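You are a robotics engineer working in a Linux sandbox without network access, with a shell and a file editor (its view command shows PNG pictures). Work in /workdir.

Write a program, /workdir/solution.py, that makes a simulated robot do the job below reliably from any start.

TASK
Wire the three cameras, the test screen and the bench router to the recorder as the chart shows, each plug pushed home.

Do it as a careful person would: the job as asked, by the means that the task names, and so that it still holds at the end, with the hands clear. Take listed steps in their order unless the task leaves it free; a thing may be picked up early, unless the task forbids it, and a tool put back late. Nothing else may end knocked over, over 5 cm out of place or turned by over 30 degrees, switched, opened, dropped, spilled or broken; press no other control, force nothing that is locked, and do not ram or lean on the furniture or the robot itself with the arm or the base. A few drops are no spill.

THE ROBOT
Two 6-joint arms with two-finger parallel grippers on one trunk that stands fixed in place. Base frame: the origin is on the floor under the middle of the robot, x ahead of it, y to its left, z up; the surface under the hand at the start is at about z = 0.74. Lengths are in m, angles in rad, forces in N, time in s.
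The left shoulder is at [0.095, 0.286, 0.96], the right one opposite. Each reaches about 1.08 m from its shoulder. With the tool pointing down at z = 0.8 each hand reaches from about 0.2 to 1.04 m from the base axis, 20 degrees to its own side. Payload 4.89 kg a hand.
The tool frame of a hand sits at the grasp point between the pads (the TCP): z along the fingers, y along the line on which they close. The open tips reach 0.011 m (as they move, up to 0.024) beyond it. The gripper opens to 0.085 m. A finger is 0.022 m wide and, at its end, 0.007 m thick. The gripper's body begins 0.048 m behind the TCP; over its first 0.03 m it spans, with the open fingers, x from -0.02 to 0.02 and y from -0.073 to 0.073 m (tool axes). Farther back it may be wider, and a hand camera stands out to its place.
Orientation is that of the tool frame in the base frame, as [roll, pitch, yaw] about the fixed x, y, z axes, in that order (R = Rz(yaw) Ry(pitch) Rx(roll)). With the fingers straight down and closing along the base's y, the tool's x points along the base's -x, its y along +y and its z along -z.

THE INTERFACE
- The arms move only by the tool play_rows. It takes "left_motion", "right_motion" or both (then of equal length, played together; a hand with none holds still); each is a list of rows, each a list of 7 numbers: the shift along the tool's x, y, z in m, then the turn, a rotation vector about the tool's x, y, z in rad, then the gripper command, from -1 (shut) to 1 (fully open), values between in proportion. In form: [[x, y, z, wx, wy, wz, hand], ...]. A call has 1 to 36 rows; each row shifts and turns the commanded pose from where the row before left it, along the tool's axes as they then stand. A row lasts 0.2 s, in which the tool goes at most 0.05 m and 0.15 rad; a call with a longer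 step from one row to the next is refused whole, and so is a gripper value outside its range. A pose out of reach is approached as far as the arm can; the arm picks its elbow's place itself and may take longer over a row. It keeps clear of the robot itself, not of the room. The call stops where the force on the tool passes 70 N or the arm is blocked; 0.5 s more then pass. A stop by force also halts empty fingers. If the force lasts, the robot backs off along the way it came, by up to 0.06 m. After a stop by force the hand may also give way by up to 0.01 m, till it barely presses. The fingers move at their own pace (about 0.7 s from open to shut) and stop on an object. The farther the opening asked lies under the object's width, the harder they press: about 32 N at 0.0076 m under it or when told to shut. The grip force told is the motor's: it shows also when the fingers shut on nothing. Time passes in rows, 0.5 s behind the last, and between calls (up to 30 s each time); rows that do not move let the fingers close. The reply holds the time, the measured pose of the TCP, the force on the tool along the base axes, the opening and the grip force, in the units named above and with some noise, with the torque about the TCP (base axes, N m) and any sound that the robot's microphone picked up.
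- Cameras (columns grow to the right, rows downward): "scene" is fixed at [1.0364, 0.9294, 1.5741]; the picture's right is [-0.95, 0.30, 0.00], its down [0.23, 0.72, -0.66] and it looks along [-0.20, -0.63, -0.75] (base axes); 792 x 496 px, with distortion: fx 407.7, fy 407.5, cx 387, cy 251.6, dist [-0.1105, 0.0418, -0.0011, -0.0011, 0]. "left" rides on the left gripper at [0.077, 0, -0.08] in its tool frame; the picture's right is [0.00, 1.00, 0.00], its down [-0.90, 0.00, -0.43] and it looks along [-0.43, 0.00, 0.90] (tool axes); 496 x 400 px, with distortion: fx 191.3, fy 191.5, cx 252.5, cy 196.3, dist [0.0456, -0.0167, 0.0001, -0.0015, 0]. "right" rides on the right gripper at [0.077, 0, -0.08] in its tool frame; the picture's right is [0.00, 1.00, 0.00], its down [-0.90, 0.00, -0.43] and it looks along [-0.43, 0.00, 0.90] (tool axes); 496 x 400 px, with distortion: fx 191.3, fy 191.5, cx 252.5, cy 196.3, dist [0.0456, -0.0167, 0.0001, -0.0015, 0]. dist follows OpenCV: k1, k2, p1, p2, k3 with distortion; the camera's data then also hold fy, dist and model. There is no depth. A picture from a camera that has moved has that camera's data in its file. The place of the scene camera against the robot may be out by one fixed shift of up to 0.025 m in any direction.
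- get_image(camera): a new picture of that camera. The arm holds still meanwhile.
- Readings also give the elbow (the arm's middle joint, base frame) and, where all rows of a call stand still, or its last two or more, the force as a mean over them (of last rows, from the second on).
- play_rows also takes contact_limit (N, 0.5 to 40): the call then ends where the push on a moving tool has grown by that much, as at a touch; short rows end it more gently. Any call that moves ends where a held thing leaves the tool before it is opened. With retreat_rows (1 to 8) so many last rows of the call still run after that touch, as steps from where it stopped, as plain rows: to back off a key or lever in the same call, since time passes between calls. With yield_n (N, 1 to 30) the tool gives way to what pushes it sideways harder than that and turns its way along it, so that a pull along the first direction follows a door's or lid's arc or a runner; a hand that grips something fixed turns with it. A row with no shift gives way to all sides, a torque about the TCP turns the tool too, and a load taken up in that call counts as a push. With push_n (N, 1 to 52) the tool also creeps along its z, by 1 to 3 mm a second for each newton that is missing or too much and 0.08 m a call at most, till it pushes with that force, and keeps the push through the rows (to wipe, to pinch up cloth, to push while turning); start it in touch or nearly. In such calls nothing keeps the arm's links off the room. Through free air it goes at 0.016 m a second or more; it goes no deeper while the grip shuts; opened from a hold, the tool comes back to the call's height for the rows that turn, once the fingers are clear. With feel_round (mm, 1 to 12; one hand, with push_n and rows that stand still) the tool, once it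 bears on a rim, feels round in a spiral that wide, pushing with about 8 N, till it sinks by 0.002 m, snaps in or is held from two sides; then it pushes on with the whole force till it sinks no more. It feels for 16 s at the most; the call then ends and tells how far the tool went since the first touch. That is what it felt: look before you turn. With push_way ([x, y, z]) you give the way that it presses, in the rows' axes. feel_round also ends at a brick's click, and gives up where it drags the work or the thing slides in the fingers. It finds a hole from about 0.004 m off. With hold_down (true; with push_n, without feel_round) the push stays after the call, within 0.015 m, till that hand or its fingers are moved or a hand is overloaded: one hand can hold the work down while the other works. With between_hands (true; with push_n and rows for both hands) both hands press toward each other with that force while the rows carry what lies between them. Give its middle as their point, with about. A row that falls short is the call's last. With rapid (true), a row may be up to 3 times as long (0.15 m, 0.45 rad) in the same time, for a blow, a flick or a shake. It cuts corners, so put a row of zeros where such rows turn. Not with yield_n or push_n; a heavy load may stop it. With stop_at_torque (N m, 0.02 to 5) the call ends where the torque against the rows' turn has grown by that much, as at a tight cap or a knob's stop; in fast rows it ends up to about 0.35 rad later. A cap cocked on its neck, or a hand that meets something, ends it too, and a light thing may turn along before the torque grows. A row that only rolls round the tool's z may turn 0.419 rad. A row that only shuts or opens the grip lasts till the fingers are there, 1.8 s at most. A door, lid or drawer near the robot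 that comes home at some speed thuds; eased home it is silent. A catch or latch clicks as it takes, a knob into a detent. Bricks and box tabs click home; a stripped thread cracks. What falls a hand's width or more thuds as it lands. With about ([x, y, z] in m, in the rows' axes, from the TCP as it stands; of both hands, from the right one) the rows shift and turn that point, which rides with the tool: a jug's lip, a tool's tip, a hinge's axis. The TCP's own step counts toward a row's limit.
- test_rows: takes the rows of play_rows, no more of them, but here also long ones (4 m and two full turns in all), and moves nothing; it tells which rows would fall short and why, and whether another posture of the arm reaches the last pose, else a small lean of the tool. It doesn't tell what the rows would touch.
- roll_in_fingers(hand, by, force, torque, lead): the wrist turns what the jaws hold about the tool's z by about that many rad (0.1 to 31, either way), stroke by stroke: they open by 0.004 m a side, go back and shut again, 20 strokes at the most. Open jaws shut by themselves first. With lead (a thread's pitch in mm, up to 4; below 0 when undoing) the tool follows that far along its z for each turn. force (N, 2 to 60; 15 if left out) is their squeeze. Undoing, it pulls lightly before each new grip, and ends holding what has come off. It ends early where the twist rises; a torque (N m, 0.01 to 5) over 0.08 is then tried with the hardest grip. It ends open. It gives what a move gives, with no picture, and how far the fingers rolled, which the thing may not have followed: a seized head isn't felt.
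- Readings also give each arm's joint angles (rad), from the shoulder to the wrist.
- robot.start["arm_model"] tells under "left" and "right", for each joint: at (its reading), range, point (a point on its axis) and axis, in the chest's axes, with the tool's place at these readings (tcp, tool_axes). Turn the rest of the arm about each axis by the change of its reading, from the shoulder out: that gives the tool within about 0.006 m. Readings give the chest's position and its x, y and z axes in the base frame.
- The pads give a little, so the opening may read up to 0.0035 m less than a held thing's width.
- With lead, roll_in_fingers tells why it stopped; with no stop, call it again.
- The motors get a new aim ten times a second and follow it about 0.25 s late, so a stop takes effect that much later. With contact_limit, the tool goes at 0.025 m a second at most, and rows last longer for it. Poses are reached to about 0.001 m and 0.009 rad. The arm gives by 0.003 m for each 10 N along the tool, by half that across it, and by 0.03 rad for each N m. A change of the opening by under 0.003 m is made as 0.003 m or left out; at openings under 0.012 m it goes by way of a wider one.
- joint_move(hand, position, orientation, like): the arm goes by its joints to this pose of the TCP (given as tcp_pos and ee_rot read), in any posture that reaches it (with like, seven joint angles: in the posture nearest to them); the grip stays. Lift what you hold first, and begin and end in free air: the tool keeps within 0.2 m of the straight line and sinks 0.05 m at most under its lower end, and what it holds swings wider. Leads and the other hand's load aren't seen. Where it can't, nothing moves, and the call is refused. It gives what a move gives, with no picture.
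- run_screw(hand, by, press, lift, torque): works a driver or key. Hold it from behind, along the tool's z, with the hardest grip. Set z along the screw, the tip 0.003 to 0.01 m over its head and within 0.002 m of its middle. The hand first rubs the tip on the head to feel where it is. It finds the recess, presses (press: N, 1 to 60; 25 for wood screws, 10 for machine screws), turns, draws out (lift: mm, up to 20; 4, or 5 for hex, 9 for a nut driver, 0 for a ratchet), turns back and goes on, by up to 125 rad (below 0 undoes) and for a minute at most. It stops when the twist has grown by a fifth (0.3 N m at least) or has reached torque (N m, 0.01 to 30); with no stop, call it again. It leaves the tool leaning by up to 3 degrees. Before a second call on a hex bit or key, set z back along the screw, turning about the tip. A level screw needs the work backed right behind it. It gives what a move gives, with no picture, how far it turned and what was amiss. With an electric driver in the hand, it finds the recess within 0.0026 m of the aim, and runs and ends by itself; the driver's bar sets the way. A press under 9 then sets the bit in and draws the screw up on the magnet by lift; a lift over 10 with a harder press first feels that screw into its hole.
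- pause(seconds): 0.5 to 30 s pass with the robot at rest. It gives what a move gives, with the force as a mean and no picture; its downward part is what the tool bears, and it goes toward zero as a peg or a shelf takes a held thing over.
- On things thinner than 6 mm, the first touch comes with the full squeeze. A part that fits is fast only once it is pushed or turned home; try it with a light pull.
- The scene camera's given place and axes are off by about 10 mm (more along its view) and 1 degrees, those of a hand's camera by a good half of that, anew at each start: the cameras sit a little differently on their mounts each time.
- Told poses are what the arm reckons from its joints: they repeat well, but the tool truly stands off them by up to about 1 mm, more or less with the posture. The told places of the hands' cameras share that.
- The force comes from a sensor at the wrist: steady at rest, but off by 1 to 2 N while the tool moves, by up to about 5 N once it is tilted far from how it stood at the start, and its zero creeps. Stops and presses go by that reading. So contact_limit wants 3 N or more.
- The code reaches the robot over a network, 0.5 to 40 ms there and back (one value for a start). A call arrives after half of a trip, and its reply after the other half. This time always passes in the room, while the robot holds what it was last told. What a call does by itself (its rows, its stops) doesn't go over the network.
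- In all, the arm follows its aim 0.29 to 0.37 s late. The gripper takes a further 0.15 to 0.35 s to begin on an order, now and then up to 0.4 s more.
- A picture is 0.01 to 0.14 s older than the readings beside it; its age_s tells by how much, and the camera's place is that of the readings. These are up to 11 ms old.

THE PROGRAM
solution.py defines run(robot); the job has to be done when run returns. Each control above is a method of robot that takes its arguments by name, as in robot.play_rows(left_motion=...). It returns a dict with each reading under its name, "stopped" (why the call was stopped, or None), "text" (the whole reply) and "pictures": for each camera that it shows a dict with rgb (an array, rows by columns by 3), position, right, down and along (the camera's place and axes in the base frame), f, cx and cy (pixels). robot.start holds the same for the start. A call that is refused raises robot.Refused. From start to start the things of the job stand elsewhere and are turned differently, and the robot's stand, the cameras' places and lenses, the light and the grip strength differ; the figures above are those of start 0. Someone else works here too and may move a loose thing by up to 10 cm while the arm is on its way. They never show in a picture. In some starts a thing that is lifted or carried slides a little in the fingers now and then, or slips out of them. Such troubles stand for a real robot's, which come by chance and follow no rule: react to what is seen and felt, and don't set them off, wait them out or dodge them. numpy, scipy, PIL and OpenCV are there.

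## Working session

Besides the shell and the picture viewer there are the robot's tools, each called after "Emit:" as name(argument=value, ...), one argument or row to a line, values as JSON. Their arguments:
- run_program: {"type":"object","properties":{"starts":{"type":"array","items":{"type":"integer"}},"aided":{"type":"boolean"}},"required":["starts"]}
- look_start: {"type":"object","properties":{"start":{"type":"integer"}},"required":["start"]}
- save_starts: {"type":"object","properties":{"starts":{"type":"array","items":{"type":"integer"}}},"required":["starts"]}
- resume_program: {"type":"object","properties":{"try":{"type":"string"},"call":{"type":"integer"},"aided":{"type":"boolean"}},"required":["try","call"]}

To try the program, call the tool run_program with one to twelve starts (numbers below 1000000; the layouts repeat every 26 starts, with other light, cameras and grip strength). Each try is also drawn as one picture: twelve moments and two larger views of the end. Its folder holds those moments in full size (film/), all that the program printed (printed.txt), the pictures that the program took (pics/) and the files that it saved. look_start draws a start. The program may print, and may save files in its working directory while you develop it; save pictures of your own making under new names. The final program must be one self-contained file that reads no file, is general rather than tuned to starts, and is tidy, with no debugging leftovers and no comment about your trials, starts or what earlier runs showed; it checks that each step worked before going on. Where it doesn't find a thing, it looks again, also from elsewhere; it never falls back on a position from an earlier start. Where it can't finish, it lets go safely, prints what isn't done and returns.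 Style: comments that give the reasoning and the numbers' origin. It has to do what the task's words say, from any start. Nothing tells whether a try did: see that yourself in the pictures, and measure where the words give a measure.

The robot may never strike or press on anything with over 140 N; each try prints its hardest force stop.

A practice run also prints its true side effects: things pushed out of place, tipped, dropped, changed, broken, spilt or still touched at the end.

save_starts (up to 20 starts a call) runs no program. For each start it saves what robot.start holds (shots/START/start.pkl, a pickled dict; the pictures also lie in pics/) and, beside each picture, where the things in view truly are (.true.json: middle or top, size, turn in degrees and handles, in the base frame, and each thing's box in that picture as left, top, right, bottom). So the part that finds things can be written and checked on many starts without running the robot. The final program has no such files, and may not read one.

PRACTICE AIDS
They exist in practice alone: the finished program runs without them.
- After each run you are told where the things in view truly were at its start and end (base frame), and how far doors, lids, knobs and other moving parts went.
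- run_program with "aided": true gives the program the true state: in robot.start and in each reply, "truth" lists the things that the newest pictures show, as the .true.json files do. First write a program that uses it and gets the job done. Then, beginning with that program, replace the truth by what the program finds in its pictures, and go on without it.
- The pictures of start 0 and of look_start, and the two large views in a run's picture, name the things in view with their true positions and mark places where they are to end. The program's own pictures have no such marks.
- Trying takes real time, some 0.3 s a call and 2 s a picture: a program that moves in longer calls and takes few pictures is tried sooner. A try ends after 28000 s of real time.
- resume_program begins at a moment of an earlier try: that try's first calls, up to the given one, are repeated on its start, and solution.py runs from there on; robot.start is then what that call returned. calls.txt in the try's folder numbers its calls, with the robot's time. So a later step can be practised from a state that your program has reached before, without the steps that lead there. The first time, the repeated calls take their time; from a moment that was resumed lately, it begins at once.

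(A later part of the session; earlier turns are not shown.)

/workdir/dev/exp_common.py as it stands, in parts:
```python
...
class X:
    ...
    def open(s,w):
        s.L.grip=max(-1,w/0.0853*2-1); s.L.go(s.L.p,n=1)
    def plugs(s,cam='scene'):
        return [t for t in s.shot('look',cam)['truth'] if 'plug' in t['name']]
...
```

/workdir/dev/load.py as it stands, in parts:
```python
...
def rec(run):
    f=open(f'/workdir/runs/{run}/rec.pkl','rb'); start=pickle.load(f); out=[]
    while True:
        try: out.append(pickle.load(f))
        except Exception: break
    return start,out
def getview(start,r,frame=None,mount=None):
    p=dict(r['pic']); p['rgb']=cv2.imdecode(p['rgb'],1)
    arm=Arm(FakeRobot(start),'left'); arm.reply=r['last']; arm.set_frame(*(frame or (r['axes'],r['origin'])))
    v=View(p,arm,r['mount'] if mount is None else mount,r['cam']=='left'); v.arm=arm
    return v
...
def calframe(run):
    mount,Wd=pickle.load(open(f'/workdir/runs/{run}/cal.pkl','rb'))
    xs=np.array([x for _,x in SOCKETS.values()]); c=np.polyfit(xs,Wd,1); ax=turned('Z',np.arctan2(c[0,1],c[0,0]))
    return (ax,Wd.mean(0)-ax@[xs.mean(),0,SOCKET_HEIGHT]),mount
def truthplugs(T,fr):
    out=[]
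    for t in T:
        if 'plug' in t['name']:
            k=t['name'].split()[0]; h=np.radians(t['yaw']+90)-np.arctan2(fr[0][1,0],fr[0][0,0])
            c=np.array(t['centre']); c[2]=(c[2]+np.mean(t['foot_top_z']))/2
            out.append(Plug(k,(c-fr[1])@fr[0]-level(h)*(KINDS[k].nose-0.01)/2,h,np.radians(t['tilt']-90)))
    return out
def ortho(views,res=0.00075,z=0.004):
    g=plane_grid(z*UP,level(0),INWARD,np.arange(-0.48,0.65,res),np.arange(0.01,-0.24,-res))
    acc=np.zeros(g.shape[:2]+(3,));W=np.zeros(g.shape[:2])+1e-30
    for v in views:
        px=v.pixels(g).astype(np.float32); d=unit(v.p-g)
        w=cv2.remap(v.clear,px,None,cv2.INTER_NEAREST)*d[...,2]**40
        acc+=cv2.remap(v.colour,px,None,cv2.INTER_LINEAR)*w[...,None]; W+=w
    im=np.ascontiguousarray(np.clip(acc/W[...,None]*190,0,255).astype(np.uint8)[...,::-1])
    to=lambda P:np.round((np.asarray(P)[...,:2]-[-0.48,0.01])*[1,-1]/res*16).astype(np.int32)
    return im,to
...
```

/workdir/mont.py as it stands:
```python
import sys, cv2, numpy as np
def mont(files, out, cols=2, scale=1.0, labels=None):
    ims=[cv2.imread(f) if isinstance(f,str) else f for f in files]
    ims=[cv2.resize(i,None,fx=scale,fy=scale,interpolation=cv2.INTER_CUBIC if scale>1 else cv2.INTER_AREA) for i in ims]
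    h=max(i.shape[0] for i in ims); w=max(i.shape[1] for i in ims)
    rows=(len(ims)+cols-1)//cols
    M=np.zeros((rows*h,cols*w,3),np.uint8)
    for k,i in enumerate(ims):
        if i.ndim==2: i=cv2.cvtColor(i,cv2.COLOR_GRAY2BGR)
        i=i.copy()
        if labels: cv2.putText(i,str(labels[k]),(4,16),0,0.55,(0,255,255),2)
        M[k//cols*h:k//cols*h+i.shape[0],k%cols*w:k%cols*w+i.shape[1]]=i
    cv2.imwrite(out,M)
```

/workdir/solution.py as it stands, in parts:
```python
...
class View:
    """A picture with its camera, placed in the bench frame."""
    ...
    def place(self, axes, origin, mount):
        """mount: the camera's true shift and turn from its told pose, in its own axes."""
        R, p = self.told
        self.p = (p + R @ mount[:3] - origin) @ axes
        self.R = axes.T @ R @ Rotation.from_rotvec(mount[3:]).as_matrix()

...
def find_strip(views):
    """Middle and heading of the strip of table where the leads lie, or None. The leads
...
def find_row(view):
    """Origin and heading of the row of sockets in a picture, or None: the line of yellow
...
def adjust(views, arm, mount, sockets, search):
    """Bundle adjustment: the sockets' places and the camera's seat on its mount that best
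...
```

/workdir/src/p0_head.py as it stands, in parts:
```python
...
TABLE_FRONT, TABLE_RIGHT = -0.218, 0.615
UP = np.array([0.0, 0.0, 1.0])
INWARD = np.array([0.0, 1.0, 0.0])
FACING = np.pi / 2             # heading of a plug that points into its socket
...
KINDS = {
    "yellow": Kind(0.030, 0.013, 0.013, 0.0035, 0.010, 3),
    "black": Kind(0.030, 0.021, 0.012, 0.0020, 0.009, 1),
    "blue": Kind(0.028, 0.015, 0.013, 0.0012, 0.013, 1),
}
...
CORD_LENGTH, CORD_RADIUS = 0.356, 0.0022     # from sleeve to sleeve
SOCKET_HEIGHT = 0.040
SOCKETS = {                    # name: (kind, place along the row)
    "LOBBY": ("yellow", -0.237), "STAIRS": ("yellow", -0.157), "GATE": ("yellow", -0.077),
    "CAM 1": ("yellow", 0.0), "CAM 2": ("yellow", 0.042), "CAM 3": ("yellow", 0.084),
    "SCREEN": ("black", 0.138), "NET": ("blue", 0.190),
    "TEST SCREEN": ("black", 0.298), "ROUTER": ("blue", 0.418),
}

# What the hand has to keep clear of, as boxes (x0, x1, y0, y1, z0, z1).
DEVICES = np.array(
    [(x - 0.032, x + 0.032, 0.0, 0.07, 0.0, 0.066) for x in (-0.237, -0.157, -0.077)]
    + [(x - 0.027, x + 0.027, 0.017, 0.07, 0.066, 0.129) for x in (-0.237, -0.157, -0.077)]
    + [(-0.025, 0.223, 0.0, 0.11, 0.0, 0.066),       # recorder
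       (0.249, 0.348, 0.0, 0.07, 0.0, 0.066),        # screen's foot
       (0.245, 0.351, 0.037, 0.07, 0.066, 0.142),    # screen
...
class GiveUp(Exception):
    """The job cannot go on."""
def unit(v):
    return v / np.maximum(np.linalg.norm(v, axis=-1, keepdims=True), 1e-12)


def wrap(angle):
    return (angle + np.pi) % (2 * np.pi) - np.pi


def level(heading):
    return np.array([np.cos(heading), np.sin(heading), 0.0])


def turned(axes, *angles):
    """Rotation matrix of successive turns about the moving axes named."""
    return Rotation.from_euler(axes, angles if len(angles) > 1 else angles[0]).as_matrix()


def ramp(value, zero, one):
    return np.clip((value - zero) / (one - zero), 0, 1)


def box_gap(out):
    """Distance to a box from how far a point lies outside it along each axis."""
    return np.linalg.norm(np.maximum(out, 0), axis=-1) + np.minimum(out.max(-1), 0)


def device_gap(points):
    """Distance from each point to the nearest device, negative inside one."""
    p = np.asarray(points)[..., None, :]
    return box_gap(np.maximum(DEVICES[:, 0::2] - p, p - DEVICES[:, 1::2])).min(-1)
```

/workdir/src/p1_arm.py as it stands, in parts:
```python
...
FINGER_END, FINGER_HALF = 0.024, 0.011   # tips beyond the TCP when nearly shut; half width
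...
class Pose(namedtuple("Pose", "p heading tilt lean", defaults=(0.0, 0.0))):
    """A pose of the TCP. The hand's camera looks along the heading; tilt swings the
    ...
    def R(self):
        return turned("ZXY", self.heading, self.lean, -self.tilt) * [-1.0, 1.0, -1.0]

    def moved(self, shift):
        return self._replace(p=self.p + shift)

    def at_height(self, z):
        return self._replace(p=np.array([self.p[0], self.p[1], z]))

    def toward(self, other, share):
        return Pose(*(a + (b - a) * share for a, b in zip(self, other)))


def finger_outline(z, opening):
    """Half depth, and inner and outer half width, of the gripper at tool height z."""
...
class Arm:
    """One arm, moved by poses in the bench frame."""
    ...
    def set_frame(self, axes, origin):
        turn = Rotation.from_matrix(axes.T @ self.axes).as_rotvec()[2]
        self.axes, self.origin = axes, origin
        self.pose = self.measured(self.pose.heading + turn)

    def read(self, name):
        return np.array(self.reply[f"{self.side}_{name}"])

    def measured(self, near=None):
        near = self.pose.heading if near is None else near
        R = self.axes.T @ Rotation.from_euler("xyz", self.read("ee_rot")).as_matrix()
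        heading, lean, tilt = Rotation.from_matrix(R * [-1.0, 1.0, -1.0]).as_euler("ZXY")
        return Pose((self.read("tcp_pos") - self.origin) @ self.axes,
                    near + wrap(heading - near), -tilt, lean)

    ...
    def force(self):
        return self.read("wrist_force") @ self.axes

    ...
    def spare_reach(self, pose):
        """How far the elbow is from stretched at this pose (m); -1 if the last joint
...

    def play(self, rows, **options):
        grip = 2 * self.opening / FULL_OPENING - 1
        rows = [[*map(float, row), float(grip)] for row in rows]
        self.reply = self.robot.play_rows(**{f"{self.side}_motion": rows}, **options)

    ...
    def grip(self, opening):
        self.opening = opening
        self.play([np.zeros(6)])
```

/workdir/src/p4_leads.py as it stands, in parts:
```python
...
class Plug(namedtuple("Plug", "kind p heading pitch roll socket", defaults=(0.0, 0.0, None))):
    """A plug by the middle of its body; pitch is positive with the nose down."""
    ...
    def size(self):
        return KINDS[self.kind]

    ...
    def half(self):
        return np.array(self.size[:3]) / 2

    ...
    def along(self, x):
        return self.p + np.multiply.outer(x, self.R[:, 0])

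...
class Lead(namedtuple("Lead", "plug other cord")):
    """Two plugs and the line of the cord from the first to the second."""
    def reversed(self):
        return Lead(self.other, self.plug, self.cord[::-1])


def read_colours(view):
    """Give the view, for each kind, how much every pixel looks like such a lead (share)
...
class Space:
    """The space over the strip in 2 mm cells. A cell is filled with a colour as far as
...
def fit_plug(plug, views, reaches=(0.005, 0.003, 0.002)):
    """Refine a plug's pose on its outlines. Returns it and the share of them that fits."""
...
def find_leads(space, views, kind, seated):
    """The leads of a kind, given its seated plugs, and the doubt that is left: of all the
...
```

View /workdir/v/a.png

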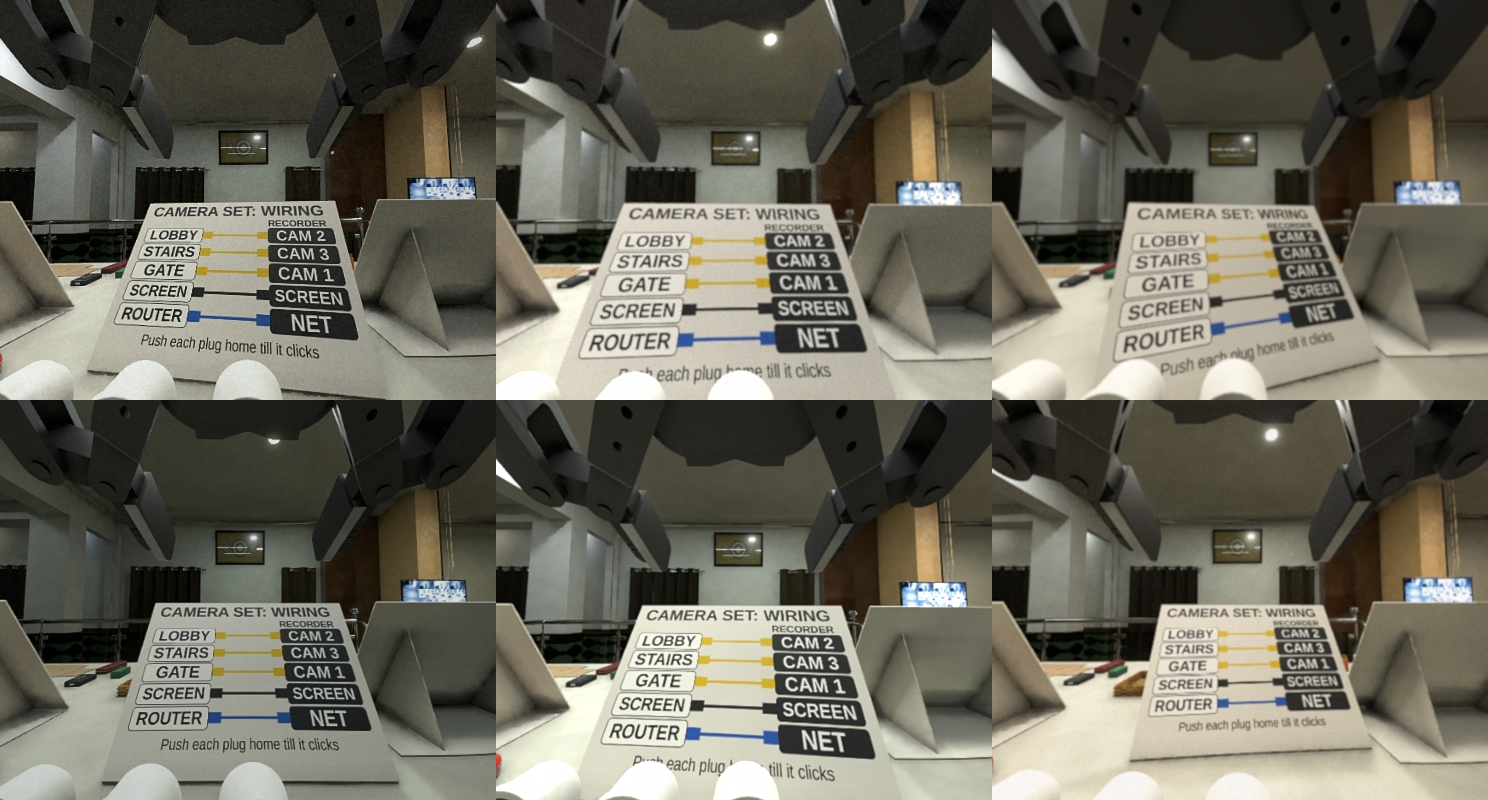

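```bash
cd /workdir && cat > src/p5_plan.py <<'E'
# ------------------------------------------------------------------------------ planning

Grasp = namedtuple("Grasp", "pose opening width cost")
Move = namedtuple("Move", "lead goal cost")      # take lead.plug to the place of the plug goal


def hand_gap(points, pose, opening):
    """Distance from each point to the hand, with the space between its fingers."""
    x, y, z = ((points - pose.p) @ pose.R).T
    depth, _, outer = finger_outline(z, opening)
    parts = [(abs(x) - depth, abs(y) - outer, z - FINGER_END),
             (abs(x + 0.030) - 0.030, abs(y) - 0.018, abs(z + 0.105) - 0.024),    # cable block
             (abs(x - 0.051) - 0.051, abs(y) - 0.030, abs(z + 0.100) - 0.022)]    # camera
    return box_gap(np.moveaxis(parts, 1, 2)).min(0)


def device_skin():
    """Points 6 mm apart on the fronts and the tops of the devices."""
    points = []
    for box in DEVICES[:-1]:
        xs, ys, zs = (np.linspace(a, b, int((b - a) / 0.006) + 2) for a, b in box.reshape(3, 2))
        points += [*itertools.product(xs, ys[:1], zs), *itertools.product(xs, ys[:6], zs[-1:])]
    return np.array(points)


DEVICE_SKIN = device_skin()


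def room_at(pose, opening):
    """Distance from the hand, and from the wrist's links, to the devices and the chart."""
    near = DEVICE_SKIN[abs(DEVICE_SKIN[:, 0] - pose.p[0]) < 0.17]
    wrist = device_gap(pose.p - 0.24 * pose.R[:, 2]) - 0.09
    return hand_gap(near, pose, opening).min(initial=wrist)


def lead_points(leads):
    """Points along the cords and, a cord's radius deep, in the upper edges of the plugs."""
    points = [np.zeros((0, 3))]
    for lead in leads:
        lying = lead.cord[:, 2:] < 2 * CORD_RADIUS
        points.append(np.where(lying, lead.cord * [1, 1, 0] + CORD_RADIUS * UP, lead.cord))
        for plug in lead[:2]:
            edges = np.array(list(itertools.product(np.linspace(-1, 1, 5), (-1, 1), [1]))) * (plug.half - CORD_RADIUS)
            points += [plug.p + edges @ plug.R.T, np.linspace(plug.tail, plug.tip, 8)]
    return np.vstack(points)


def grasp_pose(point, heading, tilt, lean, opening, floor):
    """The pose that has the pads' low corners on either side of the point, and the
    lower fingertip (8 mm thick there) at the height floor."""
    pose = Pose(point, heading, tilt, lean)
    upward = turned("ZX", heading, lean)[:, 2]
    corner = floor + (opening / 2 + 0.008) * abs(np.sin(lean))
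    return pose.moved(upward * (corner - point[2]) / upward[2] - pose.R @ [FINGER_HALF, 0, FINGER_END])


def plug_grasp(plug, tilt, lean=0.0, play=0.010, raised=0.0):
    """The fingers on the sides of the body, slanting back over the cord: they end 5 mm
    short of its front, and the hand stays clear of the device that it goes into."""
    floor = max(plug.p[2] - plug.half[2] - 0.001, raised) + 0.0015
    point = plug.along(plug.half[0] - 0.031 + 0.012 * tilt)
    opening = plug.size.width + play
    return grasp_pose(point, FACING + wrap(plug.heading - FACING), tilt, lean, opening, floor), opening


def carried(pose, plug, goal):
    """Where the hand that took the plug at this pose has to be for it to lie at the goal."""
    turn = FACING + wrap(goal.heading - FACING) - (FACING + wrap(plug.heading - FACING))
    there = Pose(goal.p, pose.heading + turn, pose.tilt + (plug.pitch if goal.socket else 0), pose.lean)
    return there.moved(there.R @ ((pose.p - plug.p) @ pose.R))


def best_grasp(arm, move, others):
    """The way to take hold for this move that keeps clearest of the other leads, or None."""
    plug, goal = move.lead.plug, move.goal
    options = []
    leans = (0,) if goal.socket else (0, -9, 9, -17, 17, -25, 25)
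    for tilt, lean, play, raised in itertools.product((5, 15, 25, 32, 38, 43), leans, (0.010, 0.006), (0, 0.004)):
        if goal.socket and (tilt < 15 or raised):        # too little of the pads for a push
            continue
        pose, opening = plug_grasp(plug, np.radians(tilt), np.radians(lean), play, raised)
        cost = abs(tilt - (25 if goal.socket else 12)) / 80 + (lean / 25) ** 2 + 50 * (0.01 - play) + raised * 8 * (tilt + 10)
        options.append(Grasp(pose, opening, plug.size.width, cost))
    best = None
    near = others[np.linalg.norm(others - plug.p, axis=1) < 0.2]
    for grasp in sorted(options, key=lambda option: option.cost):
        if best and grasp.cost > best.cost:
            break
        poses = grasp.pose, carried(grasp.pose, plug, goal)
        foreign = hand_gap(near, grasp.pose, grasp.opening) - CORD_RADIUS
        # A cord on the table at most gets nudged; one in the air could catch on the hand.
        foreign = (foreign - 0.004 * ramp(near[:, 2], 0.012, 0.02)).min(initial=1)
        if foreign < 0 or min(arm.spare_reach(pose) for pose in poses) < 0.004:
            continue
        room = room_at(grasp.pose, grasp.opening)
        cost = grasp.cost + 0.4 * ramp(foreign, 0.005, 0) + 0.4 * ramp(room, 0.008, 0.002)
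        if room > 0.002 and (goal.socket or room_at(poses[1], grasp.opening) > 0.004):
            best = min(best or grasp._replace(cost=np.inf), grasp._replace(cost=cost), key=lambda g: g.cost)
    return best


def draped(lead, goal):
    """How the lead will lie once its plug is at the goal, and its slack; None if the
    cord does not reach. A springy cord lies much like a Bezier curve of its length."""
    other = lead.other
    knee = goal.along(-0.06)
    if other.socket is None:
        back = lead.cord[::-1]
        bend = 0.02 * (1 + unit(back[0] - knee) @ goal.R[:, 0])
        reach = CORD_LENGTH - 0.035 - 0.5 * bend - 0.2 * goal.p[2]
        apart = np.linalg.norm(back - knee, axis=1)
        if apart[0] > reach:                     # dragged, half along its cord, half straight
            tail = (back[np.argmin(abs(apart - reach))] + knee + reach * unit(back[0] - knee)) / 2
            way = unit(unit(tail - knee) + other.R[:, 0])
            heading = np.arctan2(way[1], way[0])
            other = Plug(other.kind, tail * [1, 1, 0] + 0.025 * level(heading) + other.half[2] * UP, heading)
    t = np.linspace(0, 1, 48)[:, None]
    handles = np.linspace(0.02, 0.22, 11)[:, None, None]
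    curves = ((1 - t) ** 2 * (1 + 2 * t) * goal.tail + t ** 2 * (3 - 2 * t) * other.tail
              - 3 * handles * t * (1 - t) * ((1 - t) * goal.R[:, 0] + t * other.R[:, 0]))
    lengths = np.linalg.norm(np.diff(curves, axis=1), axis=2).sum(1)
    if lengths[1] > CORD_LENGTH - 0.02 and other.socket:
        return None
    cord = curves[np.argmin(abs(lengths - CORD_LENGTH))]
    cord[:, 2] = CORD_RADIUS + sum(end.p[2] * ramp(np.linalg.norm(cord - end.tail, axis=1), 0.14, 0.03)
                                   for end in (goal, other) if end.socket)
    return Lead(goal, other, cord), max(CORD_LENGTH - lengths[2], 0)


def is_inner(lead):
    """Whether lead.plug is the end for the recorder: the cameras stand to its left, the
    screen and the router to its right."""
    if lead.other.socket:
        return lead.other.socket not in RECORDER
    return (lead.plug.p[0] > lead.other.p[0]) == (lead.plug.kind == "yellow")


def own_trouble(arm, lead):
    """About how many extra moves it takes because of where this loose plug lies."""
    plug = lead.plug
    x, y, _ = plug.p
    pose, _ = plug_grasp(plug, np.radians(38))
    # The open hand needs 60 mm beside a plug, and its back more.
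    needed = 0.06 * abs(np.cos(plug.heading)) - 0.07 * np.sin(plug.heading)
    trouble = 1.3 * ramp(-y - needed, 0.015, -0.005) + 2 * ramp(-y, 0.035, 0.02)
    trouble += 1.5 * ramp(min(y - TABLE_FRONT, TABLE_RIGHT - x), 0.035, 0.0)
    trouble += 2.0 * ramp(arm.spare_reach(pose), 0.02, 0.0)
    if is_inner(lead) and plug.kind == "yellow":     # its cord would pass under the next leads
        trouble += 2.0 * ramp(x, 0.14, 0.22)
    return trouble


def burial(plug, points, margin):
    """About how many extra moves it takes because these points lie in the way of a plug."""
    points = points[abs(points - plug.p).max(1) < 0.12]
    if not len(points):
        return 0.0
    x, y, _ = ((points - plug.p) @ turned("Z", plug.heading)).T
    beside = box_gap(np.c_[abs(x + 0.006 + 0.4 * points[:, 2]) - 0.016 - 0.3 * points[:, 2], abs(y) - plug.half[1]]).min()
    return 1.3 * ramp(beside, 0.02 + margin, 0.012) + 1.2 * ramp(beside, 0.004 + margin, -0.002)


def loose_ends(leads):
    """Each loose plug as its lead, with that plug first, and the other leads."""
    return [(end, [other for other in leads if other is not lead])
            for lead in leads for end in (lead, lead.reversed()) if end.plug.socket is None]


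def trouble_with(arm, lead, others, points, margin):
    """The extra moves that this lead needs, and causes for the others."""
    own = loose_ends([lead])
    total = sum(own_trouble(arm, end) + burial(end.plug, points, margin) for end, _ in own)
    covering = lead_points([lead])
    # A lead that is in at both ends cannot be moved off again.
    return total + (1 if own else 2) * sum(burial(end.plug, covering, margin) for end, _ in loose_ends(others))


def sockets_for(lead, leads, chart):
    """The sockets that lead.plug may go into, each with a cost for being out of turn. The
    recorder's ends go in first, which leaves the loose ends spread out to both sides;
    then the devices follow from the recorder outward. So no plug is carried back across
    a seated one, which would loop its cord round that one."""
    taken = {plug.socket for other in leads for plug in other[:2]}
    free = [name for name, (kind, _) in SOCKETS.items() if name not in taken]
    if lead.other.socket:
        names = [chart[lead.other.socket]]
    else:
        names = [name for name in RECORDER if SOCKETS[name][0] == lead.plug.kind and is_inner(lead)]
    options = []
    for name in set(names) & set(free):
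        x = SOCKETS[name][1]
        cost = 0.0
        if name not in RECORDER:
            cost += 0.5 * sum(other in RECORDER for other in free)
            cost += 3.0 * sum(0 < SOCKETS[other][1] / x < 1 for other in free if other not in RECORDER)
            cost += 3.0 * any(SOCKETS[other][0] == "yellow" != lead.plug.kind for other in free)
        for end, _ in loose_ends(leads):
            # Another lead whose inner end has yet to come back past this socket.
            past = (end.plug.p[0] - x) * np.sign(x - end.other.p[0])
            if end.plug is not lead.plug and is_inner(end) and (end.plug.kind == "yellow") != (lead.plug.kind == "yellow"):
                cost += 1.5 * ramp(past, 0.0, 0.04)
        options.append((name, cost))
    return options


def plan(arm, leads, seats, chart):
    """The moves worth making, best first: a plug into a socket, or to a freer place."""
    moves = []
    for lead, others in loose_ends(leads):
        plug, points = lead.plug, lead_points(others)
        before = trouble_with(arm, lead, others, points, 0.004)
        goals = [(seats[name], cost) for name, cost in sockets_for(lead, leads, chart)]
        if before > 0.3:
            outward = np.pi * (plug.p[0] < lead.other.p[0])
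            for dx, y in itertools.product((-0.08, -0.04, 0, 0.04, 0.08, 0.13, 0.18, 0.24), np.arange(-0.085, -0.18, -0.03)):
                spot = np.array([plug.p[0] + dx * np.cos(outward), y, plug.half[2]])
                if np.linalg.norm(spot - plug.p) > 0.02:
                    goals.append((Plug(plug.kind, spot, outward), 2.0 + np.linalg.norm(spot - plug.p)))
        for goal, cost in goals:
            after = draped(lead, goal)
            if after:
                slack = after[1]
                cost += trouble_with(arm, after[0], others, points, 0.006 + 0.1 * slack) - before
                # Much slack throws the cord about, unless both its ends are fast.
                cost += 0 if goal.socket and lead.other.socket else 4 * ramp(slack, 0.05, 0.25)
                moves.append(Move(lead, goal, cost))
    return sorted(moves, key=lambda move: move.cost)


E
cat > src/p7_job.py <<'E'
# ------------------------------------------------------------------------------ the job

CAMERA_ON_HAND = np.array([0.077, 0.0, -0.08])
TRAVEL_HEIGHT = 0.18           # of the TCP: the fingertips then pass over the screen
CARRY_HEIGHT = 0.088           # of the TCP: what it holds then passes over seated plugs
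SNAG = 7.0                     # N; the force reading wanders by up to 5 N as the hand turns

# Places of the hand's camera: x, y, z, heading and tilt in degrees. The survey sees every
# part of the strip from above and from the front, which gives the cords' heights.
SURVEY = [(-0.15, -0.10, 0.25, 170, 25), (-0.05, -0.13, 0.26, 90, 0), (0.21, -0.13, 0.26, 90, 0),
          (0.47, -0.13, 0.26, 90, 0), (0.50, -0.29, 0.20, 90, 22), (0.27, -0.29, 0.20, 90, 22),
          (0.03, -0.29, 0.20, 90, 22), (-0.22, -0.29, 0.20, 110, 25)]
# Close views with the hand turned many ways tell the camera's seat from the sockets' places.
CALIBRATION = [(-0.12, -0.17, 0.11, 90, 42), (-0.05, -0.17, 0.12, 50, 35), (0.12, -0.15, 0.12, 90, 30),
               (0.10, -0.12, 0.19, 15, 10), (0.35, -0.17, 0.11, 90, 40), (0.33, -0.12, 0.19, 165, 10),
               (0.10, -0.17, 0.12, 135, 35)]
CHART_VIEW = (-0.08, -0.09, 0.24, 90, 68)


class Job:
    def __init__(self, robot):
        self.robot = robot
        self.arm = Arm(robot, "left")
        self.mount = np.zeros(6)
        self.seats, self.chart = {}, {}
        self.seated = set()

    def snap(self):
        return View(self.robot.get_image(camera="left")["pictures"]["left"], self.arm, self.mount)

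    def look_from(self, x, y, z, heading, tilt):
        """A picture from this place of the camera, or from as near to it as the arm gets."""
        pose = Pose(np.array([x, y, z]), np.radians(heading), np.radians(tilt))
        self.arm.move(self.arm.within_reach(pose.moved(-pose.R @ CAMERA_ON_HAND)), settle=2)
        return self.snap()

    def find_bench(self):
        arm = self.arm
        views = [View(picture, arm, on_hand=False) for picture in self.robot.start["pictures"].values()]
        Arm(self.robot, "right").move(Pose(np.array([0.33, -0.50, 0.38]), 0.0))
        middle, heading = find_strip(views)
        if np.cross(level(heading), arm.shoulder - middle)[2] > 0:
            heading += np.pi
        arm.set_frame(turned("Z", heading), arm.origin + middle)
        for x in (-0.08, 0.05, -0.2):
            view = self.look_from(x, -0.10, 0.26, 90, 25)
            row = find_row(view)
            if row:
                break
        else:
            raise GiveUp("no row")
        arm.set_frame(arm.axes @ turned("Z", row[1]), arm.origin + arm.axes @ row[0])
        self.look_from(*CHART_VIEW)
        pairs = [("LOBBY", "CAM 2"), ("STAIRS", "CAM 3"), ("GATE", "CAM 1"), ("TEST SCREEN", "SCREEN"), ("ROUTER", "NET")]
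        self.chart = dict(pairs + [pair[::-1] for pair in pairs])
        views = [view] + [self.look_from(*place) for place in SURVEY + CALIBRATION]
        places = np.array([x for _, x in SOCKETS.values()])
        sockets = np.outer(places, level(0)) + SOCKET_HEIGHT * UP
        for search in (0.016, 0.004):
            self.mount, sockets, counts = adjust(views, arm, self.mount, sockets, search)
        slope = np.polyfit(places, sockets, 1)[0]
        turn = turned("Z", np.arctan2(slope[1], slope[0]))
        origin = sockets.mean(0) - turn @ [places.mean(), 0, SOCKET_HEIGHT]
        arm.set_frame(arm.axes @ turn, arm.origin + arm.axes @ origin)
        for (name, (kind, _)), mouth in zip(SOCKETS.items(), (sockets - origin) @ turn):
            self.seats[name] = Plug(kind, mouth - KINDS[kind].length / 2 * INWARD, FACING, socket=name)
        log('mount', self.mount, 'origin', arm.origin, 'counts', counts) #D

    def survey(self):
        mark('survey') #D
        views = [read_colours(self.look_from(*place)) for place in SURVEY]
        space = Space(views)
        leads = []
        for kind in KINDS:
            ranking = find_leads(space, views, kind, [self.seats[name] for name in self.seated if SOCKETS[name][0] == kind])
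            log(' ', kind, [(round(a), round(b)) for a, b, _ in ranking[:2]], [show(l) for l in ranking[0][2]] if ranking else None) #D
            leads += ranking[0][2] if ranking else []
        keep('survey', leads=leads, seated=set(self.seated), seats=self.seats) #D
        return leads

    def approach(self, pose):
        """Come over a pose of the hand from free air."""
        arm = self.arm
        over = arm.within_reach(pose.at_height(max(pose.p[2], 0.15)))
        arm.move(arm.pose.at_height(max(arm.pose.p[2], 0.15)), over)
        return arm.move(pose, step=0.02, settle=2)

    def take(self, move, others):
        """Look closely at the plug and take hold. Returns the plug as it was taken, or None."""
        arm, plug = self.arm, move.lead.plug
        mark('close') #D
        views = [read_colours(self.look_from(plug.p[0], min(plug.p[1] - 0.07, -0.15), 0.175, 90, 10))]
        grasp = best_grasp(arm, move, others)
        arm.opening = grasp.opening
        self.approach(grasp.pose.backed(0.06))
        views.append(read_colours(self.snap()))
        plug, quality = fit_plug(plug, views)
        log('  close', round(quality, 2), show(plug), 'error', error(plug)) #D
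        move = move._replace(lead=move.lead._replace(plug=plug))
        grasp = best_grasp(arm, move, others)
        if quality < 0.4 or not grasp:
            return None
        log('  grasp', np.degrees(grasp.pose[1:]).round(), grasp.pose.p, grasp.opening, round(grasp.cost, 2)) #D
        arm.opening = grasp.opening
        arm.move(grasp.pose.backed(0.025), guard=SNAG, settle=1)
        arm.move(grasp.pose, guard=4.0, settle=1)
        if np.linalg.norm(arm.measured().p - grasp.pose.p) < 0.005:
            arm.grip(0.0)
            if abs(arm.width - grasp.width) < (0.0012 if move.goal.socket else 0.0035):
                return plug
        self.let_go(grasp.opening)
        return None

    def let_go(self, opening):
        arm = self.arm
        arm.grip(opening)
        arm.move(arm.measured().backed(0.05), guard=SNAG)
        arm.move(arm.within_reach(arm.pose.at_height(0.16)), guard=SNAG)

    def carry(self, pose):
        """Take what the hand holds to over this pose; False if it snagged or fell."""
        arm = self.arm
        start = arm.measured().backed(0.025)
        lifted, over = start.at_height(CARRY_HEIGHT), pose.at_height(CARRY_HEIGHT)
        lifted = lifted.moved(np.clip(over.p - lifted.p, -0.02, 0.02))
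        lifted.p[1] = min(lifted.p[1], -0.06)
        # Turning early lets the slack bulge away from the devices.
        midway = over._replace(p=lifted.toward(over, 0.4).p)
        path = [start, arm.within_reach(lifted), arm.within_reach(midway), over]
        return arm.move(*path, guard=SNAG) and arm.width > 0.002

    def lay(self, pose):
        arm = self.arm
        arm.move(pose.moved(0.001 * UP), guard=4.0)
        self.let_go(arm.width + 0.008)

    def insert(self, home):
        """Push the held plug in till it clicks. home is the hand's pose then."""
        arm = self.arm
        front = home.moved(-0.018 * INWARD)
        arm.move(front.moved(-0.01 * INWARD), front, guard=SNAG, settle=1)
        arm.move(front, settle=2)
        mark('front'); self.snap(); log('  front', error_near(front)) #D
        free = arm.force[1]
        clicked = False
        for depth in np.arange(-0.014, 0.016, 0.002):
            arm.move(home.moved(depth * INWARD), pressing=True)
            clicked |= "snap" in arm.reply["text"]
            if free - arm.force[1] > (15 if clicked else 33):
                break
        arm.move(arm.measured(), pressing=True)
        return clicked

    def wire(self):
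        for _ in range(24):
            leads = self.survey()
            if len(self.seated) == len(SOCKETS):
                return
            moves = plan(self.arm, leads, self.seats, self.chart)
            for move in moves:
                others = lead_points([lead for lead in leads if all(plug is not move.lead.plug for plug in lead[:2])])
                if best_grasp(self.arm, move, others):
                    break
            else:
                raise GiveUp("no move")
            log('MOVE', show(move.lead.plug), '->', show(move.goal), round(move.cost, 2), 'best', round(moves[0].cost, 2)); keep('move', move=move) #D
            plug = self.take(move, others)
            if not plug:
                continue
            held = self.arm.measured()
            # The fingers have centred the plug between them and turned it their way.
            plug = plug._replace(p=plug.p - ((plug.p - held.p) @ held.R[:, 1]) * held.R[:, 1], heading=held.heading)
            there = carried(held, plug, move.goal)
            mark('held'); self.snap(); log('  held', error(plug)) #D
            if move.goal.socket:
                if not self.carry(there.moved(-0.04 * INWARD)):
                    raise GiveUp("snag")
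                if not self.insert(there):
                    raise GiveUp("no click")
                self.seated.add(move.goal.socket)
                self.let_go(plug.size.width + 0.008)
            else:
                if not self.carry(there):
                    raise GiveUp("snag")
                self.lay(there)


def run(robot):
    job = Job(robot)
    robot.job = job #D
    try:
        job.find_bench()
        job.wire()
    except GiveUp as reason:
        print(reason)
    print(len(job.seated))
E
python - <<'E'
s=open('/workdir/src/p0_head.py').read()
s=s.replace('''
# What the hand has to keep''','''RECORDER = ("CAM 1", "CAM 2", "CAM 3", "SCREEN", "NET")

# What the hand has to keep''')
open('/workdir/src/p0_head.py','w').write(s)
s=open('/workdir/src/p1_arm.py').read()
s=s.replace('''    def at_height(self, z):''','''    def backed(self, distance):
        return self.moved(-distance * self.R[:, 2])

    def at_height(self, z):''')
s=s.replace('''    def play(self, rows''','''    def within_reach(self, pose):
        """The pose, drawn toward the shoulder as far as it takes to reach it."""
        home = unit(((self.shoulder - self.origin) @ self.axes - pose.p) * [1, 1, 0])
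        for _ in range(60):
            if not -1 < self.spare_reach(pose) < 0.008:
                break
            pose = pose.moved(0.005 * home)
        return pose

    def play(self, rows''')
open('/workdir/src/p1_arm.py','w').write(s)
E
cat > dev/show.py <<'E'
def show(x):
    if isinstance(x,Lead): return show(x.plug)+'~'+show(x.other)
    if x.socket: return x.socket
    return f'{x.kind[:3]}({x.p[0]*1000:.0f},{x.p[1]*1000:.0f},{x.p[2]*1000:.0f} h{np.degrees(wrap(x.heading-FACING)+FACING):.0f} p{np.degrees(x.pitch):.0f})'
def truthplugs(T,fr):
    out=[]
    for t in T or []:
        if 'plug' in t['name']:
            k=t['name'].split()[0]; h=np.radians(t['yaw']+90)-np.arctan2(fr[0][1,0],fr[0][0,0])
            c=np.array(t['centre']); c[2]=(c[2]+np.mean(t['foot_top_z']))/2
            out.append(Plug(k,(c-fr[1])@fr[0]-level(h)*(KINDS[k].nose-0.01)/2,h,np.radians(t['tilt']-90)))
    return out
E
cat > dev/hooks.py <<'E'

# ---- development hooks
import pickle, traceback, time
LOG=open('log.txt','w')
np.set_printoptions(precision=4,suppress=True,linewidth=200)
def log(*a):
    print(*a,file=LOG); LOG.flush()
REC=None
def mark(tag): REC.tag=tag
def plain(x):
    if isinstance(x,tuple) and hasattr(x,'_fields'): return {'__':type(x).__name__,'v':[plain(y) for y in x]}
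    if isinstance(x,list): return [plain(y) for y in x]
    if isinstance(x,dict): return {k:plain(y) for k,y in x.items()}
    return x
def keep(tag,**k):
    pickle.dump(dict(note=tag,call=REC.calls,axes=REC.job.arm.axes,origin=REC.job.arm.origin,mount=REC.job.mount,**plain(k)),REC.f); REC.f.flush()
def error(p):
    T=[x for x in truthplugs(REC.truth,(REC.job.arm.axes,REC.job.arm.origin)) if x.kind==p.kind]
    if not T: return None
    tr=min(T,key=lambda x:np.linalg.norm(x.p-p.p))
    return np.r_[(p.p-tr.p)*1000,np.degrees([wrap(p.heading-tr.heading),p.pitch,tr.pitch,p.roll])].round(1)
def error_near(pose):
    T=truthplugs(REC.truth,(REC.job.arm.axes,REC.job.arm.origin))
    if not T: return None
    tr=min(T,key=lambda x:np.linalg.norm(x.p-pose.backed(-0.02).p))
    return np.r_[tr.p*1000,np.degrees([wrap(tr.heading),tr.pitch])].round(1)
class Rec:
    def __init__(s,robot):
        s.r=robot; s.start=robot.start; s.Refused=robot.Refused; s.last={k:v for k,v in robot.start.items() if k!='pictures'}; s.f=open('rec.pkl','wb'); s.n=0; s.calls=0
        pickle.dump(s.last,s.f); s.job=None; s.tag=''; s.truth=None
    def get_image(s,camera):
        r=s.r.get_image(camera=camera); s.calls+=1
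        p=dict(r['pictures'][camera]); p['rgb']=cv2.imencode('.png',p['rgb'])[1]
        j=s.job
        pickle.dump(dict(cam=camera,tag=s.tag,pic=p,last=s.last,truth=r.get('truth'),call=s.calls,axes=j.arm.axes,origin=j.arm.origin,mount=j.mount),s.f); s.f.flush(); s.n+=1; s.truth=r.get('truth')
        return r
    def play_rows(s,**k):
        r=s.r.play_rows(**k); s.last={k:v for k,v in r.items() if k!='pictures'}; s.calls+=1
        extra=[l for l in r['text'].split('\n') if not l.startswith(('time','left_','right_','chest','left joints','right joints'))]
        a=s.job.arm
        if s.tag not in('','survey') or r['stopped']:
            log('     ',s.calls,round(r['time']),{q:v for q,v in k.items() if 'motion' not in q and 'way' not in q} or '','p',((r['left_tcp_pos']-a.origin)@a.axes*1000).round(1),'F',(r['left_wrist_force']@a.axes).round(1),'w',round(r['left_grip_width']*1000,1),r['left_grasp_force'],extra or '')
        return r
    def pause(s,**k):
        r=s.r.pause(**k); s.last={k:v for k,v in r.items() if k!='pictures'}; s.calls+=1; return r
_run=run
def run(robot):
    global REC
    REC=Rec(robot)
    try: _run(REC)
    except Exception:
        log(traceback.format_exc()); print(traceback.format_exc()[-600:])
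E
cat > build.sh <<'E'
#!/bin/bash
cd /workdir
if [ "$1" = final ]; then cat src/p*.py | grep -v '#D$' > solution.py
else cat src/p*.py dev/show.py dev/hooks.py "$@" > solution.py; fi
python -m py_compile solution.py && wc -l solution.py
E
chmod +x build.sh; ./build.sh
python - <<'E'
s=open('/workdir/dev/load.py').read()
a=s.index('def truthplugs'); b=s.index('def ortho')
s=s[:a]+"exec(open('/workdir/dev/show.py').read())\ndef log(*a): print(*a)\n"+s[b:]
s+='''def fancy(x):
    if isinstance(x,dict) and '__' in x: return globals()[x['__']](*[fancy(y) for y in x['v']])
    if isinstance(x,list): return [fancy(y) for y in x]
    if isinstance(x,dict): return {k:fancy(y) for k,y in x.items()}
    return x
'''
open('/workdir/dev/load.py','w').write(s)
E
cat > dev/t_plan.py <<'E'
exec(open('dev/load.py').read())
import os
pairs = [("LOBBY", "CAM 2"), ("STAIRS", "CAM 3"), ("GATE", "CAM 1"), ("TEST SCREEN", "SCREEN"), ("ROUTER", "NET")]
chart = dict(pairs + [pair[::-1] for pair in pairs])
seats={n:Plug(k,np.array([x,-KINDS[k].length/2,0.04]),FACING,socket=n) for n,(k,x) in SOCKETS.items()}
for s in sys.argv[1:]:
    run=f'006_start{s}'; start,R=rec(run); fr,mount=calframe(run)
    arm=getview(start,R[2],fr,mount).arm
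    f=f'runs/{run}/leads.pkl'
    if not os.path.exists(f):
        views=[read_colours(getview(start,r,fr,mount)) for r in R[2:8]]; sp=Space(views)
        pickle.dump(sum([find_leads(sp,views,k,[])[0][2] for k in KINDS],[]),open(f,'wb'))
    leads=pickle.load(open(f,'rb')); out=[]; t=time.time()
    for n in range(25):
        if not loose_ends(leads): break
        for move in plan(arm,leads,seats,chart):
            rest=[l for l in leads if all(p is not move.lead.plug for p in l[:2])]
            g=best_grasp(arm,move,lead_points(rest))
            if g: break
        else: out.append('STUCK'); break
        out.append(f'{show(move.lead.plug).split(" ")[0]}>{show(move.goal).split(",6")[0]} {move.cost:.1f}'+(f' lean{np.degrees(g.pose.lean):.0f}' if g.pose.lean else ''))
        leads=rest+[draped(move.lead,move.goal)[0]]
    print(s,n,round(time.time()-t),' | '.join(out))
E
python dev/t_plan.py 0 1 16 19
```

```text
1241 solution.py
0 10 1 yel(15,-129,7>CAM 2 -2.9 | yel(-49,-86,6>yel(-289,-175 -3.2 lean9 | yel(106,-91,6>CAM 3 -0.4 | bla(166,-85,6>SCREEN 0.0 | blu(138,-180,6>NET -0.2 | yel(135,-134,7>CAM 1 1.1 | yel(-253,-52,6>GATE -0.4 | yel(-232,-169,6>STAIRS 0.0 | bla(465,-90,6>TEST SCREEN 3.0 | blu(499,-184,6>ROUTER 2.9 | STUCK
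1 12 1 yel(61,-24,2>yel(61,-175 -3.6 lean17 | yel(23,-145,7>CAM 2 -0.9 | yel(-210,-54,7>yel(-390,-145 -0.7 lean-9 | yel(61,-175,6>CAM 3 0.0 | bla(173,-89,6>SCREEN 0.1 | blu(151,-150,7>NET -0.2 | yel(3,-62,6>CAM 1 0.2 | yel(-319,-139,6>GATE -0.0 | yel(-242,-81,6>STAIRS 0.0 | yel(-274,-168,6>LOBBY 0.0 | bla(464,-95,6>TEST SCREEN 0.0 | blu(502,-177,6>ROUTER 0.0
16 13 1 yel(-123,-21,8>yel(-303,-115 -3.4 lean-17 | bla(431,-28,6>bla(561,-145 -0.4 lean25 | yel(38,-161,7>CAM 1 0.0 | yel(99,-71,6>CAM 2 0.0 | yel(106,-116,7>CAM 3 -0.1 | yel(-311,-176,6>GATE 1.0 | yel(-241,-59,6>STAIRS 0.6 | yel(-281,-115,6>LOBBY 1.0 | bla(171,-50,6>bla(131,-115 1.2 lean-9 | bla(131,-115,6>SCREEN 0.4 | blu(171,-169,6>NET 1.6 | bla(458,-136,6>TEST SCREEN -1.5 | blu(503,-174,6>ROUTER 0.0
19 14 2 yel(200,-45,8>yel(160,-85 -4.9 lean9 | blu(155,-156,7>NET 0.0 | bla(95,-30,9>bla(95,-175 -0.0 lean-17 | yel(-199,-47,7>yel(-279,-85 0.3 lean-9 | yel(124,-85,6>CAM 3 0.4 | bla(95,-175,6>SCREEN 0.0 | yel(14,-185,6>CAM 2 0.5 | yel(34,-145,7>yel(34,-175 1.0 lean9 | yel(34,-175,6>CAM 1 1.6 | yel(-316,-170,6>GATE -1.2 | yel(-241,-85,6>STAIRS 0.0 | yel(-279,-139,6>LOBBY 0.0 | bla(466,-79,6>TEST SCREEN 0.0 | blu(511,-148,6>ROUTER 0.0
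```

Emit:
run_program(
  starts=[0,1,16,19],
  aided=true,
)

```text
start 0: the program ran to its end; ended at 814 s after 523 calls; force stops 0; side effects: none; picture: runs/007_start0/film.png
truly, at the start (base frame, m): yellow video lead middle [0.866, 0.404, 0.743]; yellow video plug middle [1.035, 0.509, 0.746], turned -57.0 degrees; yellow video plug middle [0.701, 0.29, 0.746], turned 124.0 degrees; yellow video lead middle [0.937, 0.508, 0.743]; yellow video plug middle [1.084, 0.644, 0.746], turned -47.0 degrees; yellow video plug middle [0.791, 0.372, 0.746], turned 133.0 degrees; yellow video lead middle [0.739, 0.235, 0.743]; yellow video plug middle [0.867, 0.387, 0.746], turned -39.0 degrees; yellow video plug middle [0.611, 0.082, 0.746], turned 141.0 degrees; black screen lead middle [0.568, 0.1, 0.743]; black screen plug middle [0.716, 0.234, 0.746], turned -48.0 degrees; black screen plug middle [0.421, -0.034, 0.746], turned 132.0 degrees; blue network lead middle [0.523, 0.184, 0.743]; blue network plug middle [0.669, 0.324, 0.746], turned -46.0 degrees; blue network plug middle [0.377, 0.044, 0.746], turned 134.0 degrees
truly, at the end (base frame, m): yellow video lead middle [0.851, 0.394, 0.76]; yellow video plug middle [0.993, 0.414, 0.78], turned -135.0 degrees; yellow video plug middle [0.823, 0.244, 0.78], turned -135.0 degrees; yellow video lead middle [0.898, 0.428, 0.768]; yellow video plug middle [1.05, 0.471, 0.78], turned -135.0 degrees; yellow video plug middle [0.853, 0.273, 0.78], turned -135.0 degrees; yellow video lead middle [0.849, 0.416, 0.76]; yellow video plug middle [0.936, 0.358, 0.78], turned -136.0 degrees; yellow video plug middle [0.882, 0.303, 0.78], turned -135.0 degrees; black screen lead middle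 [0.665, 0.227, 0.76]; black screen plug middle [0.784, 0.205, 0.78], turned -135.0 degrees; black screen plug middle [0.671, 0.092, 0.78], turned -135.0 degrees; blue network lead middle [0.609, 0.157, 0.764]; blue network plug middle [0.75, 0.167, 0.78], turned -134.0 degrees; blue network plug middle [0.589, 0.005, 0.78], turned -135.0 degrees; small white bulb middle [1.276, 0.795, 0.772], turned -135.0 degrees
10

start 1: the program ran to its end; ended at 975 s after 548 calls; force stops 0; side effects: none; picture: runs/007_start1/film.png
truly, at the start (base frame, m): yellow video lead middle [0.832, 0.601, 0.743]; yellow video plug middle [0.96, 0.754, 0.746], turned -40.0 degrees; yellow video plug middle [0.703, 0.448, 0.746], turned 140.0 degrees; yellow video lead middle [0.88, 0.498, 0.743]; yellow video plug middle [1.008, 0.651, 0.746], turned -40.0 degrees; yellow video plug middle [0.75, 0.347, 0.747], turned 137.0 degrees; yellow video lead middle [0.798, 0.403, 0.744]; yellow video plug middle [0.933, 0.55, 0.747], turned -43.0 degrees; yellow video plug middle [0.663, 0.255, 0.746], turned 137.0 degrees; black screen lead middle [0.489, 0.169, 0.743]; black screen plug middle [0.637, 0.303, 0.746], turned -48.0 degrees; black screen plug middle [0.341, 0.035, 0.746], turned 132.0 degrees; blue network lead middle [0.455, 0.235, 0.743]; blue network plug middle [0.611, 0.364, 0.746], turned -50.0 degrees; blue network plug middle [0.3, 0.105, 0.746], turned 130.0 degrees
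truly, at the end (base frame, m): yellow video lead middle [0.832, 0.601, 0.743]; yellow video plug middle [0.96, 0.754, 0.746], turned -40.0 degrees; yellow video plug middle [0.703, 0.448, 0.746], turned 140.0 degrees; yellow video lead middle [0.879, 0.5, 0.744]; yellow video plug middle [1.008, 0.651, 0.746], turned -40.0 degrees; yellow video plug middle [0.747, 0.353, 0.747], turned 139.0 degrees; yellow video lead middle [0.808, 0.461, 0.743]; yellow video plug middle [0.918, 0.622, 0.746], turned -45.0 degrees; yellow video plug middle [0.711, 0.29, 0.746], turned 146.0 degrees; black screen lead middle [0.489, 0.169, 0.743]; black screen plug middle [0.637, 0.303, 0.746], turned -48.0 degrees; black screen plug middle [0.341, 0.035, 0.746], turned 132.0 degrees; blue network lead middle [0.455, 0.235, 0.743]; blue network plug middle [0.611, 0.364, 0.746], turned -50.0 degrees; blue network plug middle [0.3, 0.105, 0.746], turned 130.0 degrees; wiring chart middle [1.069, 0.25, 0.873], turned -133.0 degrees
0

start 16: the program ran to its end; ended at 1394 s after 747 calls; force stops 0; side effects: none; picture: runs/007_start16/film.png
truly, at the start (base frame, m): yellow video lead middle [0.85, 0.562, 0.743]; yellow video plug middle [0.984, 0.71, 0.746], turned -42.0 degrees; yellow video plug middle [0.717, 0.414, 0.746], turned 138.0 degrees; yellow video lead middle [0.864, 0.442, 0.744]; yellow video plug middle [1.021, 0.563, 0.746], turned -54.0 degrees; yellow video plug middle [0.7, 0.334, 0.747], turned 118.0 degrees; yellow video lead middle [0.768, 0.322, 0.744]; yellow video plug middle [0.93, 0.43, 0.747], turned -70.0 degrees; yellow video plug middle [0.626, 0.182, 0.746], turned 138.0 degrees; black screen lead middle [0.671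, 0.186, 0.743]; black screen plug middle [0.81, 0.33, 0.746], turned -44.0 degrees; black screen plug middle [0.533, 0.043, 0.746], turned 136.0 degrees; blue network lead middle [0.468, 0.191, 0.743]; blue network plug middle [0.618, 0.327, 0.746], turned -48.0 degrees; blue network plug middle [0.319, 0.055, 0.746], turned 132.0 degrees; caddy leaflet middle [0.828, -0.199, 0.873], turned 45.0 degrees
truly, at the end (base frame, m): yellow video lead middle [0.847, 0.564, 0.743]; yellow video plug middle [0.982, 0.71, 0.746], turned -51.0 degrees; yellow video plug middle [0.717, 0.414, 0.746], turned 138.0 degrees; yellow video lead middle [0.824, 0.487, 0.755]; yellow video plug middle [0.93, 0.65, 0.746], turned -42.0 degrees; yellow video plug middle [0.817, 0.309, 0.78], turned -135.0 degrees; yellow video lead middle [0.868, 0.506, 0.752]; yellow video plug middle [1.005, 0.64, 0.746], turned -55.0 degrees; yellow video plug middle [0.847, 0.338, 0.78], turned -136.0 degrees; black screen lead middle [0.675, 0.183, 0.743]; black screen plug middle [0.82, 0.319, 0.746], turned -48.0 degrees; black screen plug middle [0.538, 0.037, 0.746], turned 138.0 degrees; blue network lead middle [0.554, 0.202, 0.752]; blue network plug middle [0.715, 0.202, 0.78], turned -135.0 degrees; blue network plug middle [0.403, 0.079, 0.746], turned 137.0 degrees; small white bulb middle [1.241, 0.831, 0.772], turned -135.0 degrees
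3

start 19: the program ran to its end; ended at 993 s after 575 calls; force stops 0; side effects: cc lead a on the floor; cc lead b on the floor; picture: runs/007_start19/film.png
truly, at the start (base frame, m): yellow video lead middle [0.857, 0.555, 0.743]; yellow video plug middle [0.99, 0.697, 0.746], turned -53.0 degrees; yellow video plug middle [0.731, 0.405, 0.746], turned 136.0 degrees; yellow video lead middle [0.877, 0.567, 0.744]; yellow video plug middle [1.034, 0.69, 0.746], turned -52.0 degrees; yellow video plug middle [0.717, 0.448, 0.746], turned 127.0 degrees; yellow video lead middle [0.824, 0.36, 0.743]; yellow video plug middle [0.965, 0.501, 0.746], turned -45.0 degrees; yellow video plug middle [0.685, 0.216, 0.747], turned 138.0 degrees; black screen lead middle [0.61, 0.161, 0.743]; black screen plug middle [0.77, 0.28, 0.749], turned -55.0 degrees; black screen plug middle [0.453, 0.038, 0.746], turned 127.0 degrees; blue network lead middle [0.497, 0.185, 0.743]; blue network plug middle [0.639, 0.33, 0.746], turned -44.0 degrees; blue network plug middle [0.356, 0.04, 0.746], turned 136.0 degrees; caddy leaflet middle [0.828, -0.199, 0.873], turned 45.0 degrees
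truly, at the end (base frame, m): yellow video lead middle [0.811, 0.45, 0.76]; yellow video plug middle [0.901, 0.393, 0.78], turned -135.0 degrees; yellow video plug middle [0.847, 0.338, 0.78], turned -135.0 degrees; yellow video lead middle [0.863, 0.464, 0.768]; yellow video plug middle [1.014, 0.506, 0.78], turned -135.0 degrees; yellow video plug middle [0.817, 0.309, 0.78], turned -136.0 degrees; yellow video lead middle [0.816, 0.429, 0.759]; yellow video plug middle [0.958, 0.449, 0.78], turned -135.0 degrees; yellow video plug middle [0.788, 0.279, 0.78], turned -135.0 degrees; black screen lead middle [0.268, 0.003, 0.003]; black screen plug middle [0.273, -0.179, 0.006], turned -155.0 degrees; blue network lead middle [0.574, 0.19, 0.76]; blue network plug middle [0.714, 0.202, 0.78], turned -135.0 degrees; blue network plug middle [0.553, 0.041, 0.78], turned -135.0 degrees; small white bulb middle [1.241, 0.831, 0.772], turned -135.0 degrees; wooden bulb rest middle [1.241, 0.831, 0.749], turned -135.0 degrees
no move
8
```

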